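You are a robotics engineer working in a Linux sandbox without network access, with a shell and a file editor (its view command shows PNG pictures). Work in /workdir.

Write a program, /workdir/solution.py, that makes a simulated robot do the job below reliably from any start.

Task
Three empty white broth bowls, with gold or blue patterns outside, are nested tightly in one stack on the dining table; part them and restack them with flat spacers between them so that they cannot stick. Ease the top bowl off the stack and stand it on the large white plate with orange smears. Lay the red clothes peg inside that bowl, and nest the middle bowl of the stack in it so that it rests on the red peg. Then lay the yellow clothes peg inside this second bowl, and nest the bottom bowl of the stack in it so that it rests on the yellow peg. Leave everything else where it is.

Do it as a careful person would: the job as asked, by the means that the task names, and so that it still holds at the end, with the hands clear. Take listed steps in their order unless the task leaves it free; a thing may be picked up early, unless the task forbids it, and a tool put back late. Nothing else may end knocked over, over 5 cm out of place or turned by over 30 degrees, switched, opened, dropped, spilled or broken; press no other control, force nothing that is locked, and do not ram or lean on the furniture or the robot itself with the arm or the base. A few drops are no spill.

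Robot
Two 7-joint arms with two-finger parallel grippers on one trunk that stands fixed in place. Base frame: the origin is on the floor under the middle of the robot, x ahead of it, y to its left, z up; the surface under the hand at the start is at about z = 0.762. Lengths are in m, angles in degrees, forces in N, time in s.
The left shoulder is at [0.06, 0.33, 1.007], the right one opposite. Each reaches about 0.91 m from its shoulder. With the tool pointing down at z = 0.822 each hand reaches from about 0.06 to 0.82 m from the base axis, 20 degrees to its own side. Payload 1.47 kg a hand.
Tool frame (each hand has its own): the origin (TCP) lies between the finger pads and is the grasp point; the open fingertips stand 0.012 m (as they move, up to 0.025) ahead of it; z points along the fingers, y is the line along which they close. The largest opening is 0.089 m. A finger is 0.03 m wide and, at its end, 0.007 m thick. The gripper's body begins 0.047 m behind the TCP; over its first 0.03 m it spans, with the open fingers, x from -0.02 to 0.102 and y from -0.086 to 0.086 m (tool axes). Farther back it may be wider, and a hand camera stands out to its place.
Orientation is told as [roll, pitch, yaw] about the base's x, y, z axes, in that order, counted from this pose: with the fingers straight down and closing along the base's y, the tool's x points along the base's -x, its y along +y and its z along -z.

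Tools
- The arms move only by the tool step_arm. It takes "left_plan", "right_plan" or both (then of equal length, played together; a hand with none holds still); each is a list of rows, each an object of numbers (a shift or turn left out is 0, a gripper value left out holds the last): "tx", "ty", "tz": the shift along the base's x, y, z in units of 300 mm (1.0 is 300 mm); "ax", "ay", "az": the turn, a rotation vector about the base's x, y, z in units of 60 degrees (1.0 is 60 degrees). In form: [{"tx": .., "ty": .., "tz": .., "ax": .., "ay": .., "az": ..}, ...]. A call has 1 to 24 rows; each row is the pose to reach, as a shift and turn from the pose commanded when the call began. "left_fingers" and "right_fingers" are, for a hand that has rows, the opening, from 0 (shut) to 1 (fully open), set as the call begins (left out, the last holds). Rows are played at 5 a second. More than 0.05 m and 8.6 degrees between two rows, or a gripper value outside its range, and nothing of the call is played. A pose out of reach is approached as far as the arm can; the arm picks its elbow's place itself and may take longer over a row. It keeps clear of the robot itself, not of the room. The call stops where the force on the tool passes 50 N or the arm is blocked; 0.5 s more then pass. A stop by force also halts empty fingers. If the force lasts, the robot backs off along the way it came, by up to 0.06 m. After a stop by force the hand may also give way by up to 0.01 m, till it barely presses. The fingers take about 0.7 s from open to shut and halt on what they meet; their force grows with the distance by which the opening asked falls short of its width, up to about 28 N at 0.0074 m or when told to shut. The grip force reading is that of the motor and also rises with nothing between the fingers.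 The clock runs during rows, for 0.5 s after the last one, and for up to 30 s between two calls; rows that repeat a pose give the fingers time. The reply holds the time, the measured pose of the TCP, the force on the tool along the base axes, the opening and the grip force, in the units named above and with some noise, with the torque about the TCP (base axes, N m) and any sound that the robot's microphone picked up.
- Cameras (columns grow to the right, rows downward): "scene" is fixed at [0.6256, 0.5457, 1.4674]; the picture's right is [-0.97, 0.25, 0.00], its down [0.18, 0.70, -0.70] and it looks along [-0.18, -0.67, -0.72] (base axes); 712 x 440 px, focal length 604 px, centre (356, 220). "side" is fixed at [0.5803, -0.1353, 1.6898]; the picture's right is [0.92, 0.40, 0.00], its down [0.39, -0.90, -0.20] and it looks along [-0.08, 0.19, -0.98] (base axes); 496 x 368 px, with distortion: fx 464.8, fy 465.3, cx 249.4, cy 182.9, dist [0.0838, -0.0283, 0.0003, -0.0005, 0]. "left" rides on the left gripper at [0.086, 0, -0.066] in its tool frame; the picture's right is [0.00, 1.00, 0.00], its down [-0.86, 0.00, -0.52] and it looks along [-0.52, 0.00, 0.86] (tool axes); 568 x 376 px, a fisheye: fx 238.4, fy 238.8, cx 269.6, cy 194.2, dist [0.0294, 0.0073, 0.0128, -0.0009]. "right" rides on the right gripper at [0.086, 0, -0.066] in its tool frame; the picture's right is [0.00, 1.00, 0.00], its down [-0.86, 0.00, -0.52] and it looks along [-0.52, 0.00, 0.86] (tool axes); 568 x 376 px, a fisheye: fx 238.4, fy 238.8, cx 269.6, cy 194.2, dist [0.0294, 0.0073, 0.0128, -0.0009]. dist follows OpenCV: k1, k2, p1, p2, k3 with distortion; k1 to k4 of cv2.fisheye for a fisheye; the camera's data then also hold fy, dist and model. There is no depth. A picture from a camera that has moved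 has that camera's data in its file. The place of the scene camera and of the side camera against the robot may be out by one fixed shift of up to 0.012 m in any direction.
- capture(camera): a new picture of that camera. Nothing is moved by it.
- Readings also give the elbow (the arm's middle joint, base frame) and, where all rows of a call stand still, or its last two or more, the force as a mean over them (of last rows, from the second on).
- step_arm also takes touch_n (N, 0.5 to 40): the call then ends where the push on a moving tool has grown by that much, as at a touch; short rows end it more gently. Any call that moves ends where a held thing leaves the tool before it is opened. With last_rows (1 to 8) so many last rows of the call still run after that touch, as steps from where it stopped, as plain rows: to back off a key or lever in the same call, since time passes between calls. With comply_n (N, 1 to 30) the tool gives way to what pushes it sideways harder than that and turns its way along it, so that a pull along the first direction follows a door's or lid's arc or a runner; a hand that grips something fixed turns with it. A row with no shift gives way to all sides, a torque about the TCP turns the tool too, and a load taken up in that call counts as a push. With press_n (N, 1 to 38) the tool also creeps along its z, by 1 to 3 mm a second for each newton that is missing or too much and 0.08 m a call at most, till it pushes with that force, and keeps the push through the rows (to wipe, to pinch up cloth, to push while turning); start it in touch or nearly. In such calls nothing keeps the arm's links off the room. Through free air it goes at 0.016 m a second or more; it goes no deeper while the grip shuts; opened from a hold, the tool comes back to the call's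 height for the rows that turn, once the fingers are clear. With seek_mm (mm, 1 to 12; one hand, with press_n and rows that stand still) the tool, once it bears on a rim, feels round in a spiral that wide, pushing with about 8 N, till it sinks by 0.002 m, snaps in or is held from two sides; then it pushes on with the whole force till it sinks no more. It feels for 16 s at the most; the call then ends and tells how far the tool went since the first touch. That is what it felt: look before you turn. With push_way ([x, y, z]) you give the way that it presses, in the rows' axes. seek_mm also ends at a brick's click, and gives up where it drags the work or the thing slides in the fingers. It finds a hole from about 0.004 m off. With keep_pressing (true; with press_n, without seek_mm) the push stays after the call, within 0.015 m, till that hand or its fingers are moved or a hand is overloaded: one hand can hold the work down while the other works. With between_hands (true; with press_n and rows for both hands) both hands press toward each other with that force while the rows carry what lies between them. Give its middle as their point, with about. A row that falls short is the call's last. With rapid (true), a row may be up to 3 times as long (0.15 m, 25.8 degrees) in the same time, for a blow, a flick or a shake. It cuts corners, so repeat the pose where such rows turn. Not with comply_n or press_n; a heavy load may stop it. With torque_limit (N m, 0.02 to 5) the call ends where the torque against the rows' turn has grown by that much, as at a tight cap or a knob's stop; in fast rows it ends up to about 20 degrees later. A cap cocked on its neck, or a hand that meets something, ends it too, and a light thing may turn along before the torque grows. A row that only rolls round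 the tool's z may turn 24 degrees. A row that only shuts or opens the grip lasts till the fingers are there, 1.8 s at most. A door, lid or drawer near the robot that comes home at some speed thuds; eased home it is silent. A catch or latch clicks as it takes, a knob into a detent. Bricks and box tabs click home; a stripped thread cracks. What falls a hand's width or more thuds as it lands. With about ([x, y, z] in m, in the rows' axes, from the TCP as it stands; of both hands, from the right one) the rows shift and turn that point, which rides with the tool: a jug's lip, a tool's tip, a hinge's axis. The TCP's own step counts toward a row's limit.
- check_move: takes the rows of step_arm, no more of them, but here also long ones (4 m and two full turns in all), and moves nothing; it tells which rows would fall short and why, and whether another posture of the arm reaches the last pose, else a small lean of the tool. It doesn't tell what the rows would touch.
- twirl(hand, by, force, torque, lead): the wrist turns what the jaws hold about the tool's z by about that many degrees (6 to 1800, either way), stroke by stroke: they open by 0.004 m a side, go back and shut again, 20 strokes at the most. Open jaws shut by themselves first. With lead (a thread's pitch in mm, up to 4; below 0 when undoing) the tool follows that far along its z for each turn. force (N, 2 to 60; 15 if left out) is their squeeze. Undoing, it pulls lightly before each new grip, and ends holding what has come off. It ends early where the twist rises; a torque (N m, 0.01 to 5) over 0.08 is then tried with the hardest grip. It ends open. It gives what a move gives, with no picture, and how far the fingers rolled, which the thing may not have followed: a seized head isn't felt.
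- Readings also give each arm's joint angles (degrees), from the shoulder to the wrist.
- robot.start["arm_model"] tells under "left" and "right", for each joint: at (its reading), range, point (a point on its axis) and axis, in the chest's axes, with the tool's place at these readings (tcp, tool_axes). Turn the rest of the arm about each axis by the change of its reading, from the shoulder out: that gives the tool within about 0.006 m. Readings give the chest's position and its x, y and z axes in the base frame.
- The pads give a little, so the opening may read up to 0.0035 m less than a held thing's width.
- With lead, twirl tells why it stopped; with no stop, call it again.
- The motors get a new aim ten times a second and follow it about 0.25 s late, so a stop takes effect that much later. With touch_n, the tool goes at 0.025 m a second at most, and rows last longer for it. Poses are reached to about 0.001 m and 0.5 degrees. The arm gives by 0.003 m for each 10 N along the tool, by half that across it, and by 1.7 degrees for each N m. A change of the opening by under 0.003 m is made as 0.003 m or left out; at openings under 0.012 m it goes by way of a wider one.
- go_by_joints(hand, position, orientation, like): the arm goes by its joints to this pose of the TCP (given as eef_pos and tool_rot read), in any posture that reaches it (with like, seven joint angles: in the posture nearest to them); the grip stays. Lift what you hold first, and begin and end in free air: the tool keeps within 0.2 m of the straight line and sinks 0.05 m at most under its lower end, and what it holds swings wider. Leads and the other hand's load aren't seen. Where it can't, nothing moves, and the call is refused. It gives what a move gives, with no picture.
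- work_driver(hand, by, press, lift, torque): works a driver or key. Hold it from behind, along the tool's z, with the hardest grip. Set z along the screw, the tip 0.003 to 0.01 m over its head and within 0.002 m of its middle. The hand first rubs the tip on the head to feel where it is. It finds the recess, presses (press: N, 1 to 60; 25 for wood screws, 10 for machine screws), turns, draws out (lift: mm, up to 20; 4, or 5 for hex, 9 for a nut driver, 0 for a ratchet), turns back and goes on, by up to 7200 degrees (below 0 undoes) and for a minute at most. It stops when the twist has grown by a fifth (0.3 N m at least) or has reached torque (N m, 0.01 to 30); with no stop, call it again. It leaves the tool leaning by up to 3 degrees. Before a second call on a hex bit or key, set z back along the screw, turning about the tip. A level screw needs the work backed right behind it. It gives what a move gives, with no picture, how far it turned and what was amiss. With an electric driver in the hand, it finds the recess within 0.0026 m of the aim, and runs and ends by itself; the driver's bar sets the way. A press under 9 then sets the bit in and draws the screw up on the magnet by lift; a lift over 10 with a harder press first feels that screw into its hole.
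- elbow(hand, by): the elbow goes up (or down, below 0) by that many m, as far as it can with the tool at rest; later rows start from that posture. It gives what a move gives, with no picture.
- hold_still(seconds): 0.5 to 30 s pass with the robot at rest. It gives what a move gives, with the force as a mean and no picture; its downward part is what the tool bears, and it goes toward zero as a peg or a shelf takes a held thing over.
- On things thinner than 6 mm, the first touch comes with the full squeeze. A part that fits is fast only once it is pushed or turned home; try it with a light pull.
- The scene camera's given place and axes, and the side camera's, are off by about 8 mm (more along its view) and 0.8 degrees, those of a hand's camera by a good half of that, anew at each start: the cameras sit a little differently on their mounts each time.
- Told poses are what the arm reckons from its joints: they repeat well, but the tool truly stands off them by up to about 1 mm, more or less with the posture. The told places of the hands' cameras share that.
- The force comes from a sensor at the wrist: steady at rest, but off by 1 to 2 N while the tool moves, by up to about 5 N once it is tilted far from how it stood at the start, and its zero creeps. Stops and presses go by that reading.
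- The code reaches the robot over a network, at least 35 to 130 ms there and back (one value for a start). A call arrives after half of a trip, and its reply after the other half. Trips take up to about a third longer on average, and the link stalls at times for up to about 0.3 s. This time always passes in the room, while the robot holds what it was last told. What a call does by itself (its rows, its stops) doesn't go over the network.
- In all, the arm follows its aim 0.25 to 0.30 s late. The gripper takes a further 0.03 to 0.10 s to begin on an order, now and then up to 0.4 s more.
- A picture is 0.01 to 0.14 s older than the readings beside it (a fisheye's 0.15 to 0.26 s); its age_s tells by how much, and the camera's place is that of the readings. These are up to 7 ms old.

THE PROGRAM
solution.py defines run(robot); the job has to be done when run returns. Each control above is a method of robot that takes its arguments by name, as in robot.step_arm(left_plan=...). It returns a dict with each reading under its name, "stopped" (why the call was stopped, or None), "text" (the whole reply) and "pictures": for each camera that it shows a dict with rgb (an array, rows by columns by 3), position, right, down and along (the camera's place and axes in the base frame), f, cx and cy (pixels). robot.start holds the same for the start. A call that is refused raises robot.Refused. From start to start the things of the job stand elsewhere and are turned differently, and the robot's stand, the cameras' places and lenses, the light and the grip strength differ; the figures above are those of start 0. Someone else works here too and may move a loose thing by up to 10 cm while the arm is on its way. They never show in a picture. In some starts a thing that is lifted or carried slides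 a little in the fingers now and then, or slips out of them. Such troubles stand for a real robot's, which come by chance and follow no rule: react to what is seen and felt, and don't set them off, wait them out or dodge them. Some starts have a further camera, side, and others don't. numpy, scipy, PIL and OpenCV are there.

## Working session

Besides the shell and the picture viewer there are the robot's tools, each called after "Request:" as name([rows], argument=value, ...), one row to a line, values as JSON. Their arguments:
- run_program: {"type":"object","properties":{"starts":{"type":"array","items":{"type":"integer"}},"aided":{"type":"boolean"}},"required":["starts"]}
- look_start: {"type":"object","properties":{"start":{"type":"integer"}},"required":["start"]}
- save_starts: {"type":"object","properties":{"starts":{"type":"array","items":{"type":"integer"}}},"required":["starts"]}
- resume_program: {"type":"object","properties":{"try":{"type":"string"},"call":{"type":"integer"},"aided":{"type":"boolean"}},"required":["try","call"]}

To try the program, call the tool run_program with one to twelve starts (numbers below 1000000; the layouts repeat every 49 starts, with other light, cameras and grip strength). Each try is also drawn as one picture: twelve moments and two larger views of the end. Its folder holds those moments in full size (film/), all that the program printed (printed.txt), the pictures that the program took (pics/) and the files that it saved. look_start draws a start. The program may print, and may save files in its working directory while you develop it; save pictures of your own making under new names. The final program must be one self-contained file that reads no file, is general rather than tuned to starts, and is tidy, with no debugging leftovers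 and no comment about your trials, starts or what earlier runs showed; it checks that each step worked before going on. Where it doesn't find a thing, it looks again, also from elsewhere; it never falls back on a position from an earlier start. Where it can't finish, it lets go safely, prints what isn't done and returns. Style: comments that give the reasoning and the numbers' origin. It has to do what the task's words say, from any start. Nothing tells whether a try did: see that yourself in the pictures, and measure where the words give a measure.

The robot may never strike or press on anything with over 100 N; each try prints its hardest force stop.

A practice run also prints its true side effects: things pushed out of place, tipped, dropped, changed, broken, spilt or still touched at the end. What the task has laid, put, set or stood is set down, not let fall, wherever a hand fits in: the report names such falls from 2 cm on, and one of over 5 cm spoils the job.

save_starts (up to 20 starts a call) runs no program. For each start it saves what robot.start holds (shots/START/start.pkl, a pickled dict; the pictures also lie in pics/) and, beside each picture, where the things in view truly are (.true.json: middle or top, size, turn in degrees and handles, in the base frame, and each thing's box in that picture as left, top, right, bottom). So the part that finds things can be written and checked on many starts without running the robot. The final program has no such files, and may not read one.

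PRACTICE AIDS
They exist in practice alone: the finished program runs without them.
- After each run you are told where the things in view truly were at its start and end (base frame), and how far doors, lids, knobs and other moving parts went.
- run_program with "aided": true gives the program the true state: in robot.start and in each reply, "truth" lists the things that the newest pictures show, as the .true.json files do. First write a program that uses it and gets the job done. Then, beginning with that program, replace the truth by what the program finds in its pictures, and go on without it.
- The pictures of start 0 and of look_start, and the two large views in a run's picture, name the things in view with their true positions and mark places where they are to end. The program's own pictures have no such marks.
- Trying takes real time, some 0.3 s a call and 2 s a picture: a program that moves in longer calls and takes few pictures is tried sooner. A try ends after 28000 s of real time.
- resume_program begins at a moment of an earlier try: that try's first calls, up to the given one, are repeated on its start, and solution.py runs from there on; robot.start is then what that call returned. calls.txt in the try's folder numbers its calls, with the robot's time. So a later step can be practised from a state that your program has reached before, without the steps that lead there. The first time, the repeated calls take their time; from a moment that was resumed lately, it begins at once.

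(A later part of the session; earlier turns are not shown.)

```bash
cd /workdir && ls && wc -l src/*.py && cat src/a_head.py src/b_geom.py
```

```text
dev
pics
runs
shots
solution.py
src
src_v1
start0
  150 src/a_head.py
  222 src/b_geom.py
  426 src/c_vision.py
  379 src/d_plan.py
  148 src/e_drive.py
  378 src/f_job.py
 1703 total
"""Part three nested bowls and restack them on the plate with a clothes peg between each pair.

Everything is found with the two hand cameras. Each grasp is picked from many
candidates by reach and by clearance from what stands round it, and each step
is checked by sight, grip width and wrist force before the next one begins.
Lengths are in m and forces in N; angles are in radians unless marked.
"""
import heapq
from collections import namedtuple
from contextlib import suppress
from dataclasses import dataclass, field, replace
from functools import lru_cache

import cv2
import numpy as np
from scipy.ndimage import distance_transform_edt, gaussian_filter, map_coordinates
from scipy.optimize import least_squares
from scipy.spatial.transform import Rotation

HANDS = ("left", "right")
UP = np.array([0.0, 0.0, 1.0])
DOWNWARD = np.diag([-1.0, 1.0, -1.0])   # tool axes at roll = pitch = yaw = 0
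TABLE = 0.762                           # height of the table top, as given

# Sizes of the things.
BOWL_R, BOWL_H = 0.080, 0.073
BOWL_FLOOR = 0.008                      # inner floor above the foot
BOWL_WALL = ((0.0, 0.004), (0.031, 0.004), (0.042, 0.011), (0.051, 0.020), (0.062, 0.034),
             (0.071, 0.051), (0.0765, 0.069))   # (radius, height) of the wall's middle
BOWL_THICK = 0.008                      # as the fingers read it at a rib; the flats between the ribs read 0.003
RIBS = np.radians(36)                   # the wall has ten sides; bowls nest deepest rib in rib
BOWL_WEIGHT = 2.75
NESTED = 0.011                          # rim to rim, bowl in bowl
SPACED = 0.022                          # rim to rim with a peg between
PLATE_R, PLATE_H, PLATE_FLOOR = 0.100, 0.019, 0.004
MUG_R, MUG_FOOT, MUG_H = 0.043, 0.036, 0.105
MUG_HANDLE = 0.080                      # the handle's reach from the mug's axis
PEG_L, PEG_W, PEG_H = 0.072, 0.014, 0.009
LOW_H = 0.022                           # saucer, platter rim, spoon and remote control

# The gripper.
JAW_MAX = 0.089
FINGER_HALF, FINGER_THICK = 0.015, 0.0075

# The part of the base frame that is searched and mapped, in square cells.
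AREA_X, AREA_Y, CELL = (0.20, 1.04), (-0.50, 0.56), 0.002


FAR = 0.07                              # more than the largest sphere of the arm plus an ample clearance


class Trouble(Exception):
    """A step can't be done, or didn't work."""


def unit(v):
    v = np.asarray(v, float)
    return v / np.maximum(np.linalg.norm(v, axis=-1, keepdims=True), 1e-12)


def level(angle):
    """The horizontal unit vector with that heading."""
    angle = np.asarray(angle, float)
    return np.stack([np.cos(angle), np.sin(angle), np.zeros_like(angle)], -1)


def wrapped(angle, period=2 * np.pi):
    return (angle + period / 2) % period - period / 2


def turn(vector):
    return Rotation.from_rotvec(vector).as_matrix()


def turn_between(start, end):
    """The rotation vector, in base axes, that takes the axes `start` to the axes `end`."""
    return Rotation.from_matrix(end @ np.swapaxes(start, -1, -2)).as_rotvec()


def swing(a, b):
    """The smallest rotation that takes the unit vector a to the unit vector b."""
    axis = np.cross(a, b)
    return turn(unit(axis) * np.arctan2(np.linalg.norm(axis), a @ b))


def tool_axes(heading, lean=0.0, roll=0.0):
    """Tool axes with the camera on the `heading` side, the fingers leaning toward that side
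    by `lean`, and rolled about the tool's x by `roll`."""
    angles = np.stack(np.broadcast_arrays(np.asarray(heading) + np.pi, lean, roll), -1)
    return Rotation.from_euler("ZYX", angles).as_matrix() @ DOWNWARD


def combinations(*values):
    return [g.ravel() for g in np.meshgrid(*values, indexing="ij")]


def gap(a, b):
    """Horizontal distance."""
    return np.linalg.norm(np.asarray(a)[..., :2] - np.asarray(b)[..., :2], axis=-1)


def line_gap(points, origin, heading, begin, end):
    """Horizontal distance from a stretch of the line through `origin` with that heading."""
    along = np.clip((points - origin) @ level(heading), begin, end)
    return gap(points, origin + along[..., None] * level(heading))


def area_points(z, step=CELL, margin=0.0):
    x, y = np.meshgrid(*(np.arange(low - margin, high + margin, step) for low, high in (AREA_X, AREA_Y)), indexing="ij")
    return np.stack([x, y, np.full_like(x, z)], -1)


def area_value(grid, points):
    i = np.rint((points[..., 0] - AREA_X[0]) / CELL).astype(int)
    j = np.rint((points[..., 1] - AREA_Y[0]) / CELL).astype(int)
    return grid[np.clip(i, 0, grid.shape[0] - 1), np.clip(j, 0, grid.shape[1] - 1)]


@dataclass(eq=False)
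class Ring:
    """The rim of a bowl, of the plate or of the mug."""
    centre: np.ndarray
    axis: np.ndarray = field(default_factory=UP.copy)

    @property
    def tilt(self):
        return np.arccos(np.clip(self.axis[2], -1, 1))

    def outward(self, angle):
        return level(angle) @ swing(UP, self.axis).T

    def raised(self, height):
        return Ring(self.centre + height * self.axis, self.axis)

    def carried(self, start, end):
        """The rim after it has ridden with the tool from one pose to another."""
        rotation = end.axes @ start.axes.T
        return Ring(end.at + rotation @ (self.centre - start.at), rotation @ self.axis)


Peg = namedtuple("Peg", "centre heading")
Pose = namedtuple("Pose", "at axes")


def between(start, end, step):
    """Evenly spaced poses after `start` up to `end`; a row may turn by 8.6 degrees at most."""
    rotation = turn_between(start.axes, end.axes)
    count = max(np.linalg.norm(end.at - start.at) / step, np.linalg.norm(rotation) / np.radians(7), 1)
    return [Pose(start.at + share * (end.at - start.at), turn(share * rotation) @ start.axes)
            for share in np.linspace(0, 1, int(np.ceil(count)) + 1)[1:]]


# ---------------------------------------------------------------- the arms and what they may hit

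class Arm:
    """Kinematics of one arm from the robot's own model, for many postures at once."""

    def __init__(self, start, hand):
        model = start["arm_model"][hand]
        chest = np.array(start["chest axes"], float).T
        origin = np.array(start["chest position"], float)
        self.zero = np.radians(model["at"])
        self.low, self.high = np.radians(model["range"]).T
        self.points = np.array(model["point"]) @ chest.T + origin
        self.axes = unit(np.array(model["axis"]) @ chest.T)
        self.tcp = chest @ np.array(model["tcp"]) + origin
        self.tool = Rotation.from_matrix(chest @ np.array(model["tool_axes"]).T).as_matrix()
        self.shoulder = self.points[1]

    def forward(self, joints):
        """The TCP, the tool axes, and a point on each joint's axis with its direction."""
        rotation, shift = np.eye(3)[None], np.zeros((len(joints), 3))
        points, axes = [], []
        for j in range(7):
            points.append(rotation @ self.points[j] + shift)
            axes.append(np.broadcast_to(rotation @ self.axes[j], shift.shape))
            rotation = rotation @ turn(np.outer(joints[:, j] - self.zero[j], self.axes[j]))
            shift = points[-1] - rotation @ self.points[j]
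        return rotation @ self.tcp + shift, rotation @ self.tool, np.stack(points, 1), np.stack(axes, 1)

    def follow(self, joints, at, axes, rounds=40):
        """Damped least squares from `joints` toward the poses; gives the joints and whether they arrive."""
        margin = np.radians(6)          # the robot picks the elbow itself, so leave it room
        for _ in range(rounds):
            tcp, tool, points, directions = self.forward(joints)
            error = np.hstack([at - tcp, 0.3 * turn_between(tool, axes)])
            size = np.linalg.norm(error, axis=1)
            if size.max() < 3e-4:
                break
            error *= np.minimum(1, 0.1 / np.maximum(size, 1e-9))[:, None]
            moves = np.concatenate([np.cross(directions, tcp[:, None] - points), 0.3 * directions], 2)
            damping = (1e-4 + 0.05 * np.minimum(size, 0.1))[:, None, None] * np.eye(6)
            step = moves @ np.linalg.solve(moves.transpose(0, 2, 1) @ moves + damping, error[..., None])
            joints = np.clip(joints + step[..., 0], self.low + margin, self.high - margin)
        return joints, size < 1e-3

    def solve(self, at, axes):
        """Postures with the elbow up: point the arm at the wrist, then roll the hand into place."""
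        wrist = at - 0.25 * axes[:, :, 2] - self.shoulder
        joints = np.tile(np.radians([0.0, 30, 0, 90, 0, 60, 0]), (len(at), 1))
        joints[:, 0] = np.arctan2(wrist[:, 1], wrist[:, 0]) * self.axes[0, 2]
        tool = self.forward(joints)[1]
        tilted = turn(np.cross(tool[:, :, 2], axes[:, :, 2])) @ tool
        _, _, _, directions = self.forward(joints)
        joints[:, 6] = np.sum(turn_between(tilted, axes) * directions[:, 6], 1)
        return self.follow(joints, at, axes, 60)

    def spare_reach(self, at, axes):
        """How much farther the wrist could go. It lies 0.247 behind the TCP and 0.076 off the
        tool's axis, and at most 0.649 from the shoulder."""
        offset = at - 0.247 * axes[..., 2] - self.shoulder
        along = np.sum(offset * axes[..., 2], -1)
        across = np.sqrt(np.maximum(np.sum(offset ** 2, -1) - along ** 2, 0))
        return 0.649 - np.hypot(along, across - 0.076)

    def spheres(self, joints):
        """Spheres that cover the forearm and the wrist."""
        _, tool, points, axes = self.forward(joints)
        wrist, housing = points[:, 4], points[:, 6] - 0.097 * tool[:, :, 2]
        fore = axes[:, 4] * np.sign(np.sum(axes[:, 4] * (points[:, 3] - wrist), 1))[:, None]
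        centres = [wrist + d * fore for d in np.arange(0, 0.35, 0.04)]
        centres += [wrist + d * fore + side * axes[:, 5] for d in (0, 0.04, 0.08) for side in (-0.035, 0.035)]
        centres += [(wrist + housing) / 2, (wrist + housing) / 2 + 0.025 * tool[:, :, 2], housing, points[:, 3]]
        return np.stack(centres, 1), np.full(len(centres), 0.046)


def fingertip(width):
    """How far the fingertips stand ahead of the TCP: the linkage pushes them out as they shut."""
    return np.interp(width, JAW_MAX * np.array([0, 0.15, 0.3, 0.5, 0.75, 1]),
                     [0.0241, 0.025, 0.0246, 0.0235, 0.0192, 0.012])


@lru_cache(maxsize=None)
def hand_spheres(width):
    """Spheres that cover the hand at that opening, in tool axes: centres, radii, is part of a finger."""
    def block(x, y, z, radius, finger=False):
        lines = [np.linspace(a + radius, b - radius, int(np.ceil((b - a - 2 * radius) / (1.3 * radius))) + 1)
                 if b - a > 2 * radius else np.array([(a + b) / 2]) for a, b in (x, y, z)]
        return [(*c, 1.15 * radius, finger) for c in zip(*combinations(*lines))]

    inner, tip, knuckle = width / 2, fingertip(width), 0.055 + 0.35 * width
    side = block((-FINGER_HALF, FINGER_HALF), (inner, inner + FINGER_THICK), (tip - 0.024, tip), 0.00375, True)
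    side += block((-FINGER_HALF, FINGER_HALF), (inner, inner + 0.015), (tip - 0.060, tip - 0.020), 0.0075, True)
    for share in np.linspace(0, 1, 6):  # the link from the finger's root out to the knuckle
        side.append((0, (1 - share) * (inner + 0.018) + share * (knuckle - 0.010),
                     (1 - share) * (tip - 0.047) - share * 0.052, 0.011, False))
    side += block((-0.009, 0.009), (knuckle - 0.018, knuckle), (-0.087, -0.045), 0.009)
    parts = side + [(x, -y, *rest) for x, y, *rest in side]
    for back in np.arange(0.061, 0.145, 0.013):     # the body widens toward the flange
        half = np.interp(back, [0.047, 0.15], [0.023, 0.0375])
        parts += block((-half, half), (-0.05, 0.05), (-back, -back), 0.0135)
    parts += block((-0.056, -0.030), (-0.018, 0.018), (-0.123, -0.085), 0.012)  # box opposite the camera
    parts += block((0.070, 0.110), (-0.016, 0.016), (-0.105, -0.050), 0.016)    # camera
    parts += block((0.030, 0.080), (0, 0), (-0.135, -0.090), 0.012)             # its bracket
    parts += [(0, 0, -back, 0.040, False) for back in np.arange(0.165, 0.24, 0.018)]
    parts.append((0, 0.042, -0.17, 0.014, False))                               # cable plug
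    parts = np.array(parts, float)
    return parts[:, :3], parts[:, 3], parts[:, 4] > 0


@lru_cache(maxsize=None)
def bowl_distances():
    """Distance from a bowl's wall by radius and by height above its foot less 0.05, in 1 mm cells."""
    wall = np.ones((200, 200), np.uint8)
    line = np.rint((np.array(BOWL_WALL)[:, ::-1] + [0.05, 0]) * 1000).astype(np.int32)
    cv2.polylines(wall, [line], False, 0)
    return distance_transform_edt(wall) / 1000 - BOWL_THICK / 2


def bowl_floor(radius):
    """Height of a bowl's inner face above its foot."""
    r, h = np.array(BOWL_WALL).T
    return np.interp(radius + 0.003, r, h) + BOWL_THICK / 2


def plate_floor(radius):
    """Height of the plate's face above the table: flat in the middle, rising from 0.065 out."""
    return np.interp(radius, [0.065, PLATE_R], [PLATE_FLOOR, PLATE_H])


def bowl_spheres(rim):
    """Spheres along the underside of a bowl."""
    out = rim.outward(np.linspace(0, 2 * np.pi, 30, endpoint=False))
    centres = np.vstack([rim.centre + r * out + (h - BOWL_H) * rim.axis for r, h in BOWL_WALL[1:]])
    return centres, np.full(len(centres), BOWL_THICK / 2)


@dataclass
class Scene:
    """What stands on the table."""
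    plate: Ring = None
    mug: Ring = None
    handle: float = 0.0                 # heading of the mug's handle
    low: np.ndarray = None              # map of the horizontal distance from the other, low things
    bare: np.ndarray = None             # map of how far the bare table top goes on to all sides
    bowls: tuple = ()

    def without(self, *rims):
        return replace(self, bowls=tuple(bowl for bowl in self.bowls if all(bowl is not rim for rim in rims)))

    def with_peg(self, peg):
        distance = line_gap(area_points(TABLE), peg.centre, peg.heading, -PEG_L / 2, PEG_L / 2) - PEG_W / 2
        return replace(self, low=np.minimum(self.low, distance))

    def distance(self, points):
        """Distance of the points from all but the table top; beyond FAR it is not worked out."""
        shape, points = points.shape[:-1], points.reshape(-1, 3)
        least = np.full(len(points), FAR)
        x, y, z = np.ascontiguousarray(points.T)

        def near(ring, radius):
            i = np.flatnonzero(z < ring.centre[2] + radius * np.sin(ring.tilt) + FAR)
            i = i[(x[i] - ring.centre[0]) ** 2 + (y[i] - ring.centre[1]) ** 2 < (radius + FAR) ** 2]
            return i, x[i] - ring.centre[0], y[i] - ring.centre[1]

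        def solid(i, across, top):
            above = z[i] - top
            inside = np.minimum(np.maximum(across, above), 0)
            least[i] = np.minimum(least[i], np.hypot(np.maximum(across, 0), np.maximum(above, 0)) + inside)

        if self.low is not None:
            i = np.flatnonzero(z < TABLE + LOW_H + FAR)
            solid(i, area_value(self.low, points[i]), TABLE + LOW_H)
        if self.plate is not None:
            i, dx, dy = near(self.plate, PLATE_R)
            solid(i, np.hypot(dx, dy) - PLATE_R, TABLE + plate_floor(np.hypot(dx, dy)))
        if self.mug is not None:        # its handle is 0.012 thick and ends 0.008 under the rim
            i, dx, dy = near(self.mug, MUG_HANDLE)
            solid(i, np.hypot(dx, dy) - np.interp(z[i], [TABLE, TABLE + MUG_H], [MUG_FOOT, MUG_R]), TABLE + MUG_H)
            cos, sin, _ = level(self.handle)
            along = np.clip(dx * cos + dy * sin, 0, MUG_HANDLE - 0.006)
            solid(i, np.hypot(dx - along * cos, dy - along * sin) - 0.006, TABLE + MUG_H - 0.008)
        for rim in self.bowls:
            i, dx, dy = near(rim, BOWL_R + BOWL_H * np.sin(rim.tilt))
            dz = z[i] - rim.centre[2]
            height = dx * rim.axis[0] + dy * rim.axis[1] + dz * rim.axis[2]
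            radius = np.sqrt(np.maximum(dx ** 2 + dy ** 2 + dz ** 2 - height ** 2, 0))
            cells = np.rint(1000 * np.array([radius, height + BOWL_H + 0.05])).astype(int)
            least[i] = np.minimum(least[i], bowl_distances()[tuple(np.clip(cells, 0, 199))])
        return least.reshape(shape)

    def clearance(self, centres, radii):
        """Least distance of a set of spheres from everything, the table top included."""
        return (np.minimum(self.distance(centres), centres[..., 2] - TABLE) - radii).min(-1)

    def hand_clearance(self, at, axes, width, floor=TABLE, every=1):
        """Clearance of the hand at each pose. The fingertips may touch the floor that they work on.
        Taking only every so many spheres gives a quick upper bound."""
        centres, radii, finger = (part[::every] for part in hand_spheres(round(float(width), 3)))
        points = at[:, None] + centres @ axes.transpose(0, 2, 1)
        if floor > TABLE + 0.002:
            points[:, finger, 2] = np.maximum(points[:, finger, 2], floor + 0.025)
        over_table = np.where(finger, np.inf, points[..., 2] - TABLE)
        return (np.minimum(self.distance(points), over_table) - radii).min(1)

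    def bowl_at(self, points):
        """n + 1 for the points over the lower half of the inside of bowl number n, else 0."""
        labels = np.zeros(np.shape(points)[:-1], int)
        for n, rim in enumerate(self.bowls):
            labels[gap(points, rim.raised(-BOWL_H).centre) < BOWL_R - 0.018] = n + 1
        return labels

    def support(self, points):
        """Height of the surface on which something lying at each place would rest."""
        heights, labels = np.full(np.shape(points)[:-1], TABLE), self.bowl_at(points)
        if self.plate is not None:
            radius = gap(points, self.plate.centre)
            heights = np.where(radius < PLATE_R, TABLE + plate_floor(radius), heights)
        for n, rim in enumerate(self.bowls):
            foot = rim.raised(-BOWL_H).centre
            heights = np.where(labels == n + 1, foot[2] + bowl_floor(np.maximum(gap(points, foot), PEG_L / 2)), heights)
        return heights
```

```bash
cd /workdir && cat src/f_job.py
```

```text
# ---------------------------------------------------------------- the job

PEGS = ("red", "yellow")
STEPS = ("stand the top bowl on the plate", "lay the red peg in the first bowl",
         "nest the middle bowl on the red peg", "lay the yellow peg in the second bowl",
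         "nest the bottom bowl on the yellow peg")
ROUNDS = 30                             # looks at the table: five steps, a few slides of a peg, and mishaps


def other_hand(hand):
    return HANDS[hand == HANDS[0]]


def nested_count(rim):
    """How many bowls are nested on the table under a rim of that height."""
    return 1 + int(round((rim.centre[2] - TABLE - BOWL_H) / NESTED))


def stack_rim(centre, count):
    return Ring(np.r_[centre[:2], TABLE + BOWL_H + (count - 1) * NESTED])


def seat_on(plate, under):
    """Where the next bowl's rim belongs: over the plate, or over the rim of the bowl with the peg."""
    return Ring(under.centre + SPACED * UP if under else plate.centre + (PLATE_FLOOR + BOWL_H - PLATE_H) * UP)


def is_seated(rim, plate, under):
    """Without the peg a rim would be 0.011 lower; a peg on its narrow side lifts it by 0.005 more."""
    off = rim.centre - seat_on(plate, under).centre
    if under:
        return np.hypot(*off[:2]) < 0.012 and -0.0055 < off[2] < 0.009 and rim.tilt < np.radians(8)
    return np.hypot(*off[:2]) < 0.025 and abs(off[2]) < 0.005 and rim.tilt < np.radians(4)


class Job:
    """Works from what the table shows: each round looks at it afresh and does the step that is due,
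    so a thing that was moved or has slipped is simply found and taken again."""

    def __init__(self, robot):
        self.driver = Driver(robot)
        self.eyes = Eyes(self.driver)
        self.pile = []                  # rims of the bowls that are seated on the plate, the lowest first
        self.stack = None               # top rim of the stack as it was last seen standing
        self.strangers = []             # other rims of a bowl's size that were there from the start
        self.rib = -np.pi / 2           # heading of a rib of the stack: a mere guess, till one is felt
        self.pile_rib = None
        self.step = 0                   # index in STEPS of what is due
        self.in_hand = None             # a pose of the hand with the rim that it then held

    def advance(self):
        """Look, from more viewpoints if something is missing, and do what is due. False when nothing is."""
        views = []
        for viewpoints in TOURS:
            views += self.eyes.tour(viewpoints)
            try:
                action = self.due(views, insist=viewpoints is not TOURS[-1])
                break
            except Trouble:
                if viewpoints is TOURS[-1]:
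                    raise
        if action:
            action()
        return bool(action)

    def due(self, views, insist):
        scene = find_scene(views)
        if not scene.plate or not (scene.bowls and gap(scene.bowls[0].centre, scene.plate.centre) < PLATE_R
                                   or self.pile or is_smeared(views, scene.plate)):
            raise Trouble("the plate isn't in sight")
        if insist and not scene.mug:
            raise Trouble("the mug, which the hands have to avoid, isn't in sight")
        bowl = self.sort_bowls(scene)
        count = len(self.pile)
        if count == 3:
            self.step = len(STEPS)
            return None

        pegs = {colour: find_peg(views, scene, colour) for colour in PEGS[max(count - 1, 0):]}
        scene.low, scene.bare = map_table(views, scene, [peg for peg in pegs.values() if peg])
        top = self.pile[-1] if count else None
        if top and top not in scene.bowls:          # a slipped bowl lies on it
            scene.bowls += (top,)
        elif top:
            peg = pegs.pop(PEGS[count - 1])
            self.step = 2 * count - 1
            if not peg:
                raise Trouble(f"the {PEGS[count - 1]} peg isn't in sight")
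            if gap(peg.centre, top.centre) > 0.012:
                for other in filter(None, pegs.values()):
                    scene = scene.with_peg(other)
                return lambda: self.move_peg(scene, PEGS[count - 1], peg, top)
        self.step = 2 * count
        return lambda: self.move_bowl(scene, bowl, top)

    def sort_bowls(self, scene):
        """Bring the pile and the stack up to date with the rims that are seen; gives the next bowl's rim."""
        if not self.stack:
            stacks = [rim for rim in scene.bowls if nested_count(rim) == 3]
            if not stacks:
                raise Trouble("the stack of three bowls isn't in sight")
            self.stack = min(stacks, key=lambda rim: gap(rim.centre, scene.plate.centre))
            self.strangers = [rim for rim in scene.bowls if rim is not self.stack]
        loose = [rim for rim in scene.bowls if all(gap(rim.centre, other.centre) > 0.02 for other in self.strangers)]

        pile = []
        for rim in sorted((rim for rim in loose if gap(rim.centre, scene.plate.centre) < 0.06), key=lambda rim: rim.centre[2]):
            pile = [old for old in pile or self.pile if old.centre[2] < rim.centre[2] - 0.006]
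            known = self.pile[len(pile):]
            if (known and abs(rim.centre[2] - known[0].centre[2]) < 0.004 and gap(rim.centre, scene.plate.centre) < 0.035
                    or is_seated(rim, scene.plate, pile[-1] if pile else None)):
                pile.append(rim)
                loose.remove(rim)

        left, bowl = 3 - len(pile), None
        if left:
            loose.sort(key=lambda rim: gap(rim.centre, self.stack.centre))
            upright = bool(loose) and loose[0].tilt < np.radians(3) and gap(loose[0].centre, scene.plate.centre) > 0.11
            if loose and (left == 1 or nested_count(loose[0]) >= left):
                bowl = loose[0]
            elif len(loose) > 1:        # the stack is one short, so the other one is the bowl that slipped
                bowl = loose[1]
            else:
                raise Trouble("not all bowls are in sight, right side up")
            if upright and (left > 1 or nested_count(loose[0]) == 1):
                self.stack = loose[0]
        self.pile = pile
        return bowl

    # ------------------------------------------------------------ bowls

    def move_bowl(self, scene, rim, under):
        driver, seat = self.driver, seat_on(scene.plate, under)
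        standing = rim is self.stack
        below = nested_count(rim) - 1 if standing else 0

        # The next rim is 0.011 lower, and the fingertips have to stay above it.
        depth = 0.012 if standing and not below else 0.0085
        ribs = self.rib, self.pile_rib if under else self.rib
        plan = Planner(driver.arms, scene).bowl_grasp(rim, seat, ribs, depth, under)
        if not plan:
            raise Trouble("no hand can take the bowl and set it down")
        scene = scene.without(rim)
        rim, rib = self.take_bowl(scene, plan, stack_rim(rim.centre, below + 1) if standing else rim)
        self.rib = rib if standing else self.rib
        self.pile_rib = self.pile_rib if under else rib
        rest = stack_rim(rim.centre, below) if below else None
        scene.bowls += (rest,) * bool(rest)
        try:
            self.set_bowl(plan.hand, scene, seat, self.pile_rib, under)
        except Trouble:
            if self.holds(plan.hand):   # put it back, so that both hands are free to look
                rest = rest or next((bowl for bowl in scene.bowls if bowl is self.stack), None)
                home = rest.raised(NESTED) if rest else stack_rim(self.stack.centre, 1)
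                self.set_bowl(plan.hand, scene, home, self.rib, rest, strict=False)
            raise

    def holds(self, hand):
        return 0.002 < self.driver.width(hand) < PEG_W + 0.004

    def check_bowl(self, hand, rim):
        """Make sure that a bowl is still there: close up or, where that shows white on white, from the other hand."""
        for name, least in ((hand, 0.42), (other_hand(hand), SURE)):
            seen, support, sight = fit_ring([self.eyes.view(name)], BOWL, rim, (6, 4, 2), **STANDING)
            if support > least and sight > 0.3 and gap(seen.centre, rim.centre) < 0.007:
                return
        raise Trouble("the bowl is no longer where it was seen")

    def take_bowl(self, scene, plan, rim):
        """Pinch the rim and ease the bowl up by 0.02. Gives the rim as it stood and the heading of the pinch."""
        driver, hand, (angle, flip, depth) = self.driver, plan.hand, plan.hold
        driver.jump(hand, hovering(plan.at), plan.axes, plan.joints)
        driver.jaws(hand, plan.width)
        for back in (0.035, 0):
            driver.creep(hand, plan.at - back * plan.axes[:, 2])
            self.check_bowl(hand, rim)

        # On a flat of the wall the bowl would sag and slip, so feel for a rib. Shutting beside one pushes
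        # the hand toward it; shutting on the next bowl as well pulls the hand down.
        for tries_left in range(4, -1, -1):
            driver.rest()
            empty, grip = driver.force(hand), driver.pose(hand)
            driver.jaws(hand, 0)
            push, width = driver.force(hand) - empty, driver.width(hand)
            double = width > BOWL_THICK + 0.0017 or push[2] < -1.6 and nested_count(rim) > 1 and rim.tilt == 0
            if self.holds(hand) and not double and (width > BOWL_THICK - 0.0012 or tries_left < 2):
                break
            missed = not self.holds(hand)
            driver.jaws(hand, plan.width)
            if missed or not tries_left:
                raise Trouble("the fingers didn't shut on one rim")
            seen, support, _ = fit_ring([self.eyes.view(hand)], BOWL, rim, (12, 8, 5, 3, 2), **STANDING)
            rim = Ring(np.r_[seen.centre[:2], rim.centre[2]], rim.axis) if support > SURE else rim
            step = np.interp(width, [0.0033, 0.0067], [RIBS / 2, RIBS / 5]) * (not double)
            step *= 1 if push @ rim.outward(angle + np.pi / 2) > 0 else -1
            angles, depth = angle + np.array([step, step - np.sign(step) * RIBS, 0]), depth - 0.0015 * double
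            poses = rim_poses(rim, angles, flip, depth)
            costs = Planner(driver.arms, scene).rate(hand, *poses, plan.width, posture=driver.joints(hand))[0]
            best = np.argmin(costs + [0, 3, 6])
            angle = angles[best]
            driver.creep(hand, poses.at[best], poses.axes[best])

        self.in_hand = grip, rim
        driver.shift(hand, 0.02 * rim.axis, step=0.003)
        driver.rest()
        if self.holds(hand) and empty[2] - driver.force(hand)[2] > 1.4 * BOWL_WEIGHT:
            driver.touch_down(hand, grip.at[2], 2 * BOWL_WEIGHT)
            driver.jaws(hand, plan.width)
            raise Trouble("the next bowl came up with it")
        return rim, angle

    def held_rim(self, hand, view=None):
        """Where the held bowl's rim is now; it may have slid in the fingers since it was last seen."""
        if not self.holds(hand):
            raise Trouble("the bowl slipped out of the fingers")
        view = view or self.eyes.view(hand)
        pose, (then, rim) = self.driver.pose(hand), self.in_hand
        guess = rim.carried(then, pose)
        rim, support, _ = fit_ring([view], BOWL, guess, (8, 5, 3, 2), 0.005, 0.05)
        if support < 0.85:
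            rough = rough_ring([view], guess, pose.at + 0.02 * pose.axes[:, 2], 0.004, 0.15)
            other, better, _ = fit_ring([view], BOWL, rough, (5, 3, 2), 0.005, 0.05)
            rim, support = (other, better) if better > support + 0.08 else (rim, support)
        rim = rim if support > SURE else guess
        self.in_hand = pose, rim
        return rim

    def set_bowl(self, hand, scene, seat, rib, under, strict=True):
        """Carry the held bowl over and set it down. If strict, let go only where it sits as it should."""
        driver = self.driver
        rim, pose = self.held_rim(hand), driver.pose(hand)
        plan = Planner(driver.arms, scene.without(under)).bowl_drop(hand, driver.joints(hand), pose, rim, seat, rib)
        centres, radii = bowl_spheres(rim)
        self.carry(hand, scene, plan, ((centres - pose.at) @ pose.axes, radii), 0.015)

        view = self.eyes.view(hand)
        rim = self.held_rim(hand, view)
        if strict:
            seat = self.check_seat(hand, scene, under, rim, view)
        for height in (0.025, 0.007):
            pose, levelling = driver.pose(hand), swing(rim.axis, UP)
            at, axes = seat.centre + levelling @ (pose.at - rim.centre), levelling @ pose.axes
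            driver.glide(hand, at + max(rim.centre[2] - seat.centre[2], height) * UP, axes, step=0.005)
            driver.creep(hand, at + height * UP, axes)
            if height > 0.01:
                rim = self.held_rim(hand)
        high = driver.touch_down(hand, at[2], BOWL_WEIGHT + 0.3)
        if not self.holds(hand):
            raise Trouble("the bowl slipped out of the fingers")
        if strict and not -0.0055 < high < 0.009:
            raise Trouble("the bowl didn't come to rest at the right height")
        driver.jaws(hand, RIM_OPENING)
        driver.shift(hand, -0.03 * axes[:, 2], step=0.01)

    def check_seat(self, hand, scene, under, held, view):
        """See from above, and from where the other hand waits, that the seat is still there."""
        views = [view, self.eyes.view(other_hand(hand))]
        for each in views:
            each.cover(scene.mug, scene.handle, (*scene.without(under).bowls, held))
        kind, ring = (BOWL, under) if under else (PLATE, scene.plate)
        seen, support, sight = fit_ring(views, kind, ring, **STANDING)
        if sight > 0.25 and (support < 0.5 or gap(seen.centre, ring.centre) > 0.006):
            raise Trouble("the bowl's seat is no longer where it was seen")
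        ring = seen if sight > 0.25 else ring
        return seat_on(ring, None) if not under else seat_on(None, ring)

    def carry(self, hand, scene, plan, load, step):
        """Lift the load and take it to above the planned pose."""
        driver = self.driver
        route = plan and Planner(driver.arms, scene).route(
            hand, driver.joints(hand), driver.pose(hand), Pose(plan.at, plan.axes), driver.width(hand), load, step)
        if not route:
            raise Trouble("there is no clear way for the load")
        for poses in (between(driver.pose(hand), route[0], step), route[1:]):
            driver.play(hand, poses)
            if not self.holds(hand):
                raise Trouble("the load slipped out of the fingers")
            driver.expect(hand, poses[-1].at, 0.006)

    # ------------------------------------------------------------ pegs

    def move_peg(self, scene, colour, peg, bowl):
        """Bring the peg a stage nearer to lying in the bowl: slide it to where it can be pinched, set
        it aside where it can be pinched more upright, or lay it in."""
        planner = Planner(self.driver.arms, scene)
        plan, lay = planner.peg_move(peg, bowl)
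        if not plan or plan.cost > EASY:
            drag = planner.peg_drag(peg, HANDS, plan.cost if plan else np.inf)
            if drag:
                return self.slide_peg(*drag)
        if not plan:
            raise Trouble("no hand can take the peg and lay it down")
        grip = self.take_peg(plan)
        line = plan.point + (np.linspace(-0.5, 0.5, 7) * PEG_L - plan.hold.ahead)[:, None] * level(plan.hold.heading)
        load = (line - grip.at) @ grip.axes, np.full(len(line), 0.008)
        try:
            self.lay_peg(scene, lay, load, colour, bowl if gap(lay.point, bowl.centre) < 0.01 else None)
        except Trouble:
            if self.holds(plan.hand):   # put it back, so that both hands are free to look
                self.lay_peg(scene, replace(plan, at=grip.at), load, colour, None)
            raise

    def feel_down(self, plan, height):
        """Bring the fingertips down on what is due at that height of the TCP. Gives the true height."""
        driver, hand = self.driver, plan.hand
        driver.jump(hand, hovering(plan.at), plan.axes, plan.joints)
        driver.jaws(hand, plan.width)
        driver.creep(hand, np.r_[plan.at[:2], height + 0.014])
        high = driver.touch_down(hand, height, 2)
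        if abs(high) > 0.005:
            raise Trouble("the peg is no longer where it was seen")
        return height + high

    def slide_peg(self, plan, slide):
        self.feel_down(plan, plan.at[2])
        self.driver.shift(plan.hand, slide, step=0.005, press_n=3, push_way=[0, 0, -1])

    def take_peg(self, plan):
        """Feel for the surface beside the peg, then pinch it with the fingertips 0.001 over that."""
        driver, hand = self.driver, plan.hand
        advance = (fingertip(PEG_W) - fingertip(plan.width)) * -plan.axes[2, 2]
        driver.glide(hand, np.r_[plan.at[:2], self.feel_down(plan, plan.at[2] - advance) + advance + 0.001], plan.axes)
        driver.jaws(hand, 0)
        if not self.holds(hand):
            driver.jaws(hand, plan.width)
            raise Trouble("the fingers didn't shut on the peg")
        return driver.pose(hand)

    def lay_peg(self, scene, plan, load, colour, bowl):
        """Carry the held peg over and lay it down, in the bowl if one is given."""
        driver, hand, at = self.driver, plan.hand, plan.at
        self.carry(hand, scene, plan, load, 0.025)
        if bowl:
            views = [self.eyes.view(hand), self.eyes.view(other_hand(hand))]
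            seen, support, sight = fit_ring(views, BOWL, bowl, **STANDING)
            if sight > 0.4 and (support < 0.5 or gap(seen.centre, bowl.centre) > 0.007):
                raise Trouble("the bowl is no longer where it was seen")

            # Off the middle one end would ride up the floor, and the next bowl would lean on it.
            pose = driver.pose(hand)
            back, end = pose.at + load[0][[0, -1]] @ pose.axes.T
            along = unit(end - back)
            at = at - np.clip(peg_overhang(views[0], colour, end, along), -0.009, 0.009) * along * [1, 1, 0]
        driver.creep(hand, at + 0.016 * UP, plan.axes)
        high = driver.touch_down(hand, at[2], 1.5)
        if not self.holds(hand):
            raise Trouble("the peg slipped out of the fingers")
        if bowl and not -0.007 < high < 0.016:
            raise Trouble("the peg didn't come to rest at the right height")
        driver.jaws(hand, RELEASE)

    def let_go(self):
        """Lower whatever is still held till it rests on something, and open the fingers only then."""
        for hand in filter(self.holds, HANDS):
            self.driver.glide(hand, np.r_[self.driver.pose(hand).at[:2], TABLE], step=0.004, touch_n=4)
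            self.driver.jaws(hand, RIM_OPENING)


def run(robot):
    job, mishaps = Job(robot), 0
    for _ in range(ROUNDS):
        try:
            if not job.advance():
                print("Done: the three bowls stand on the plate with a peg between each pair.")
                return
            mishaps = 0
        except (Trouble, robot.Refused) as trouble:
            print(f"While trying to {STEPS[job.step]}: {trouble}.")
            job.let_go()
            mishaps += 1
            if mishaps == 5:
                break
    print("Not done: " + "; ".join(STEPS[job.step:]) + ".")
    for hand in HANDS:
        with suppress(Trouble, robot.Refused):
            job.eyes.withdraw(hand)
```

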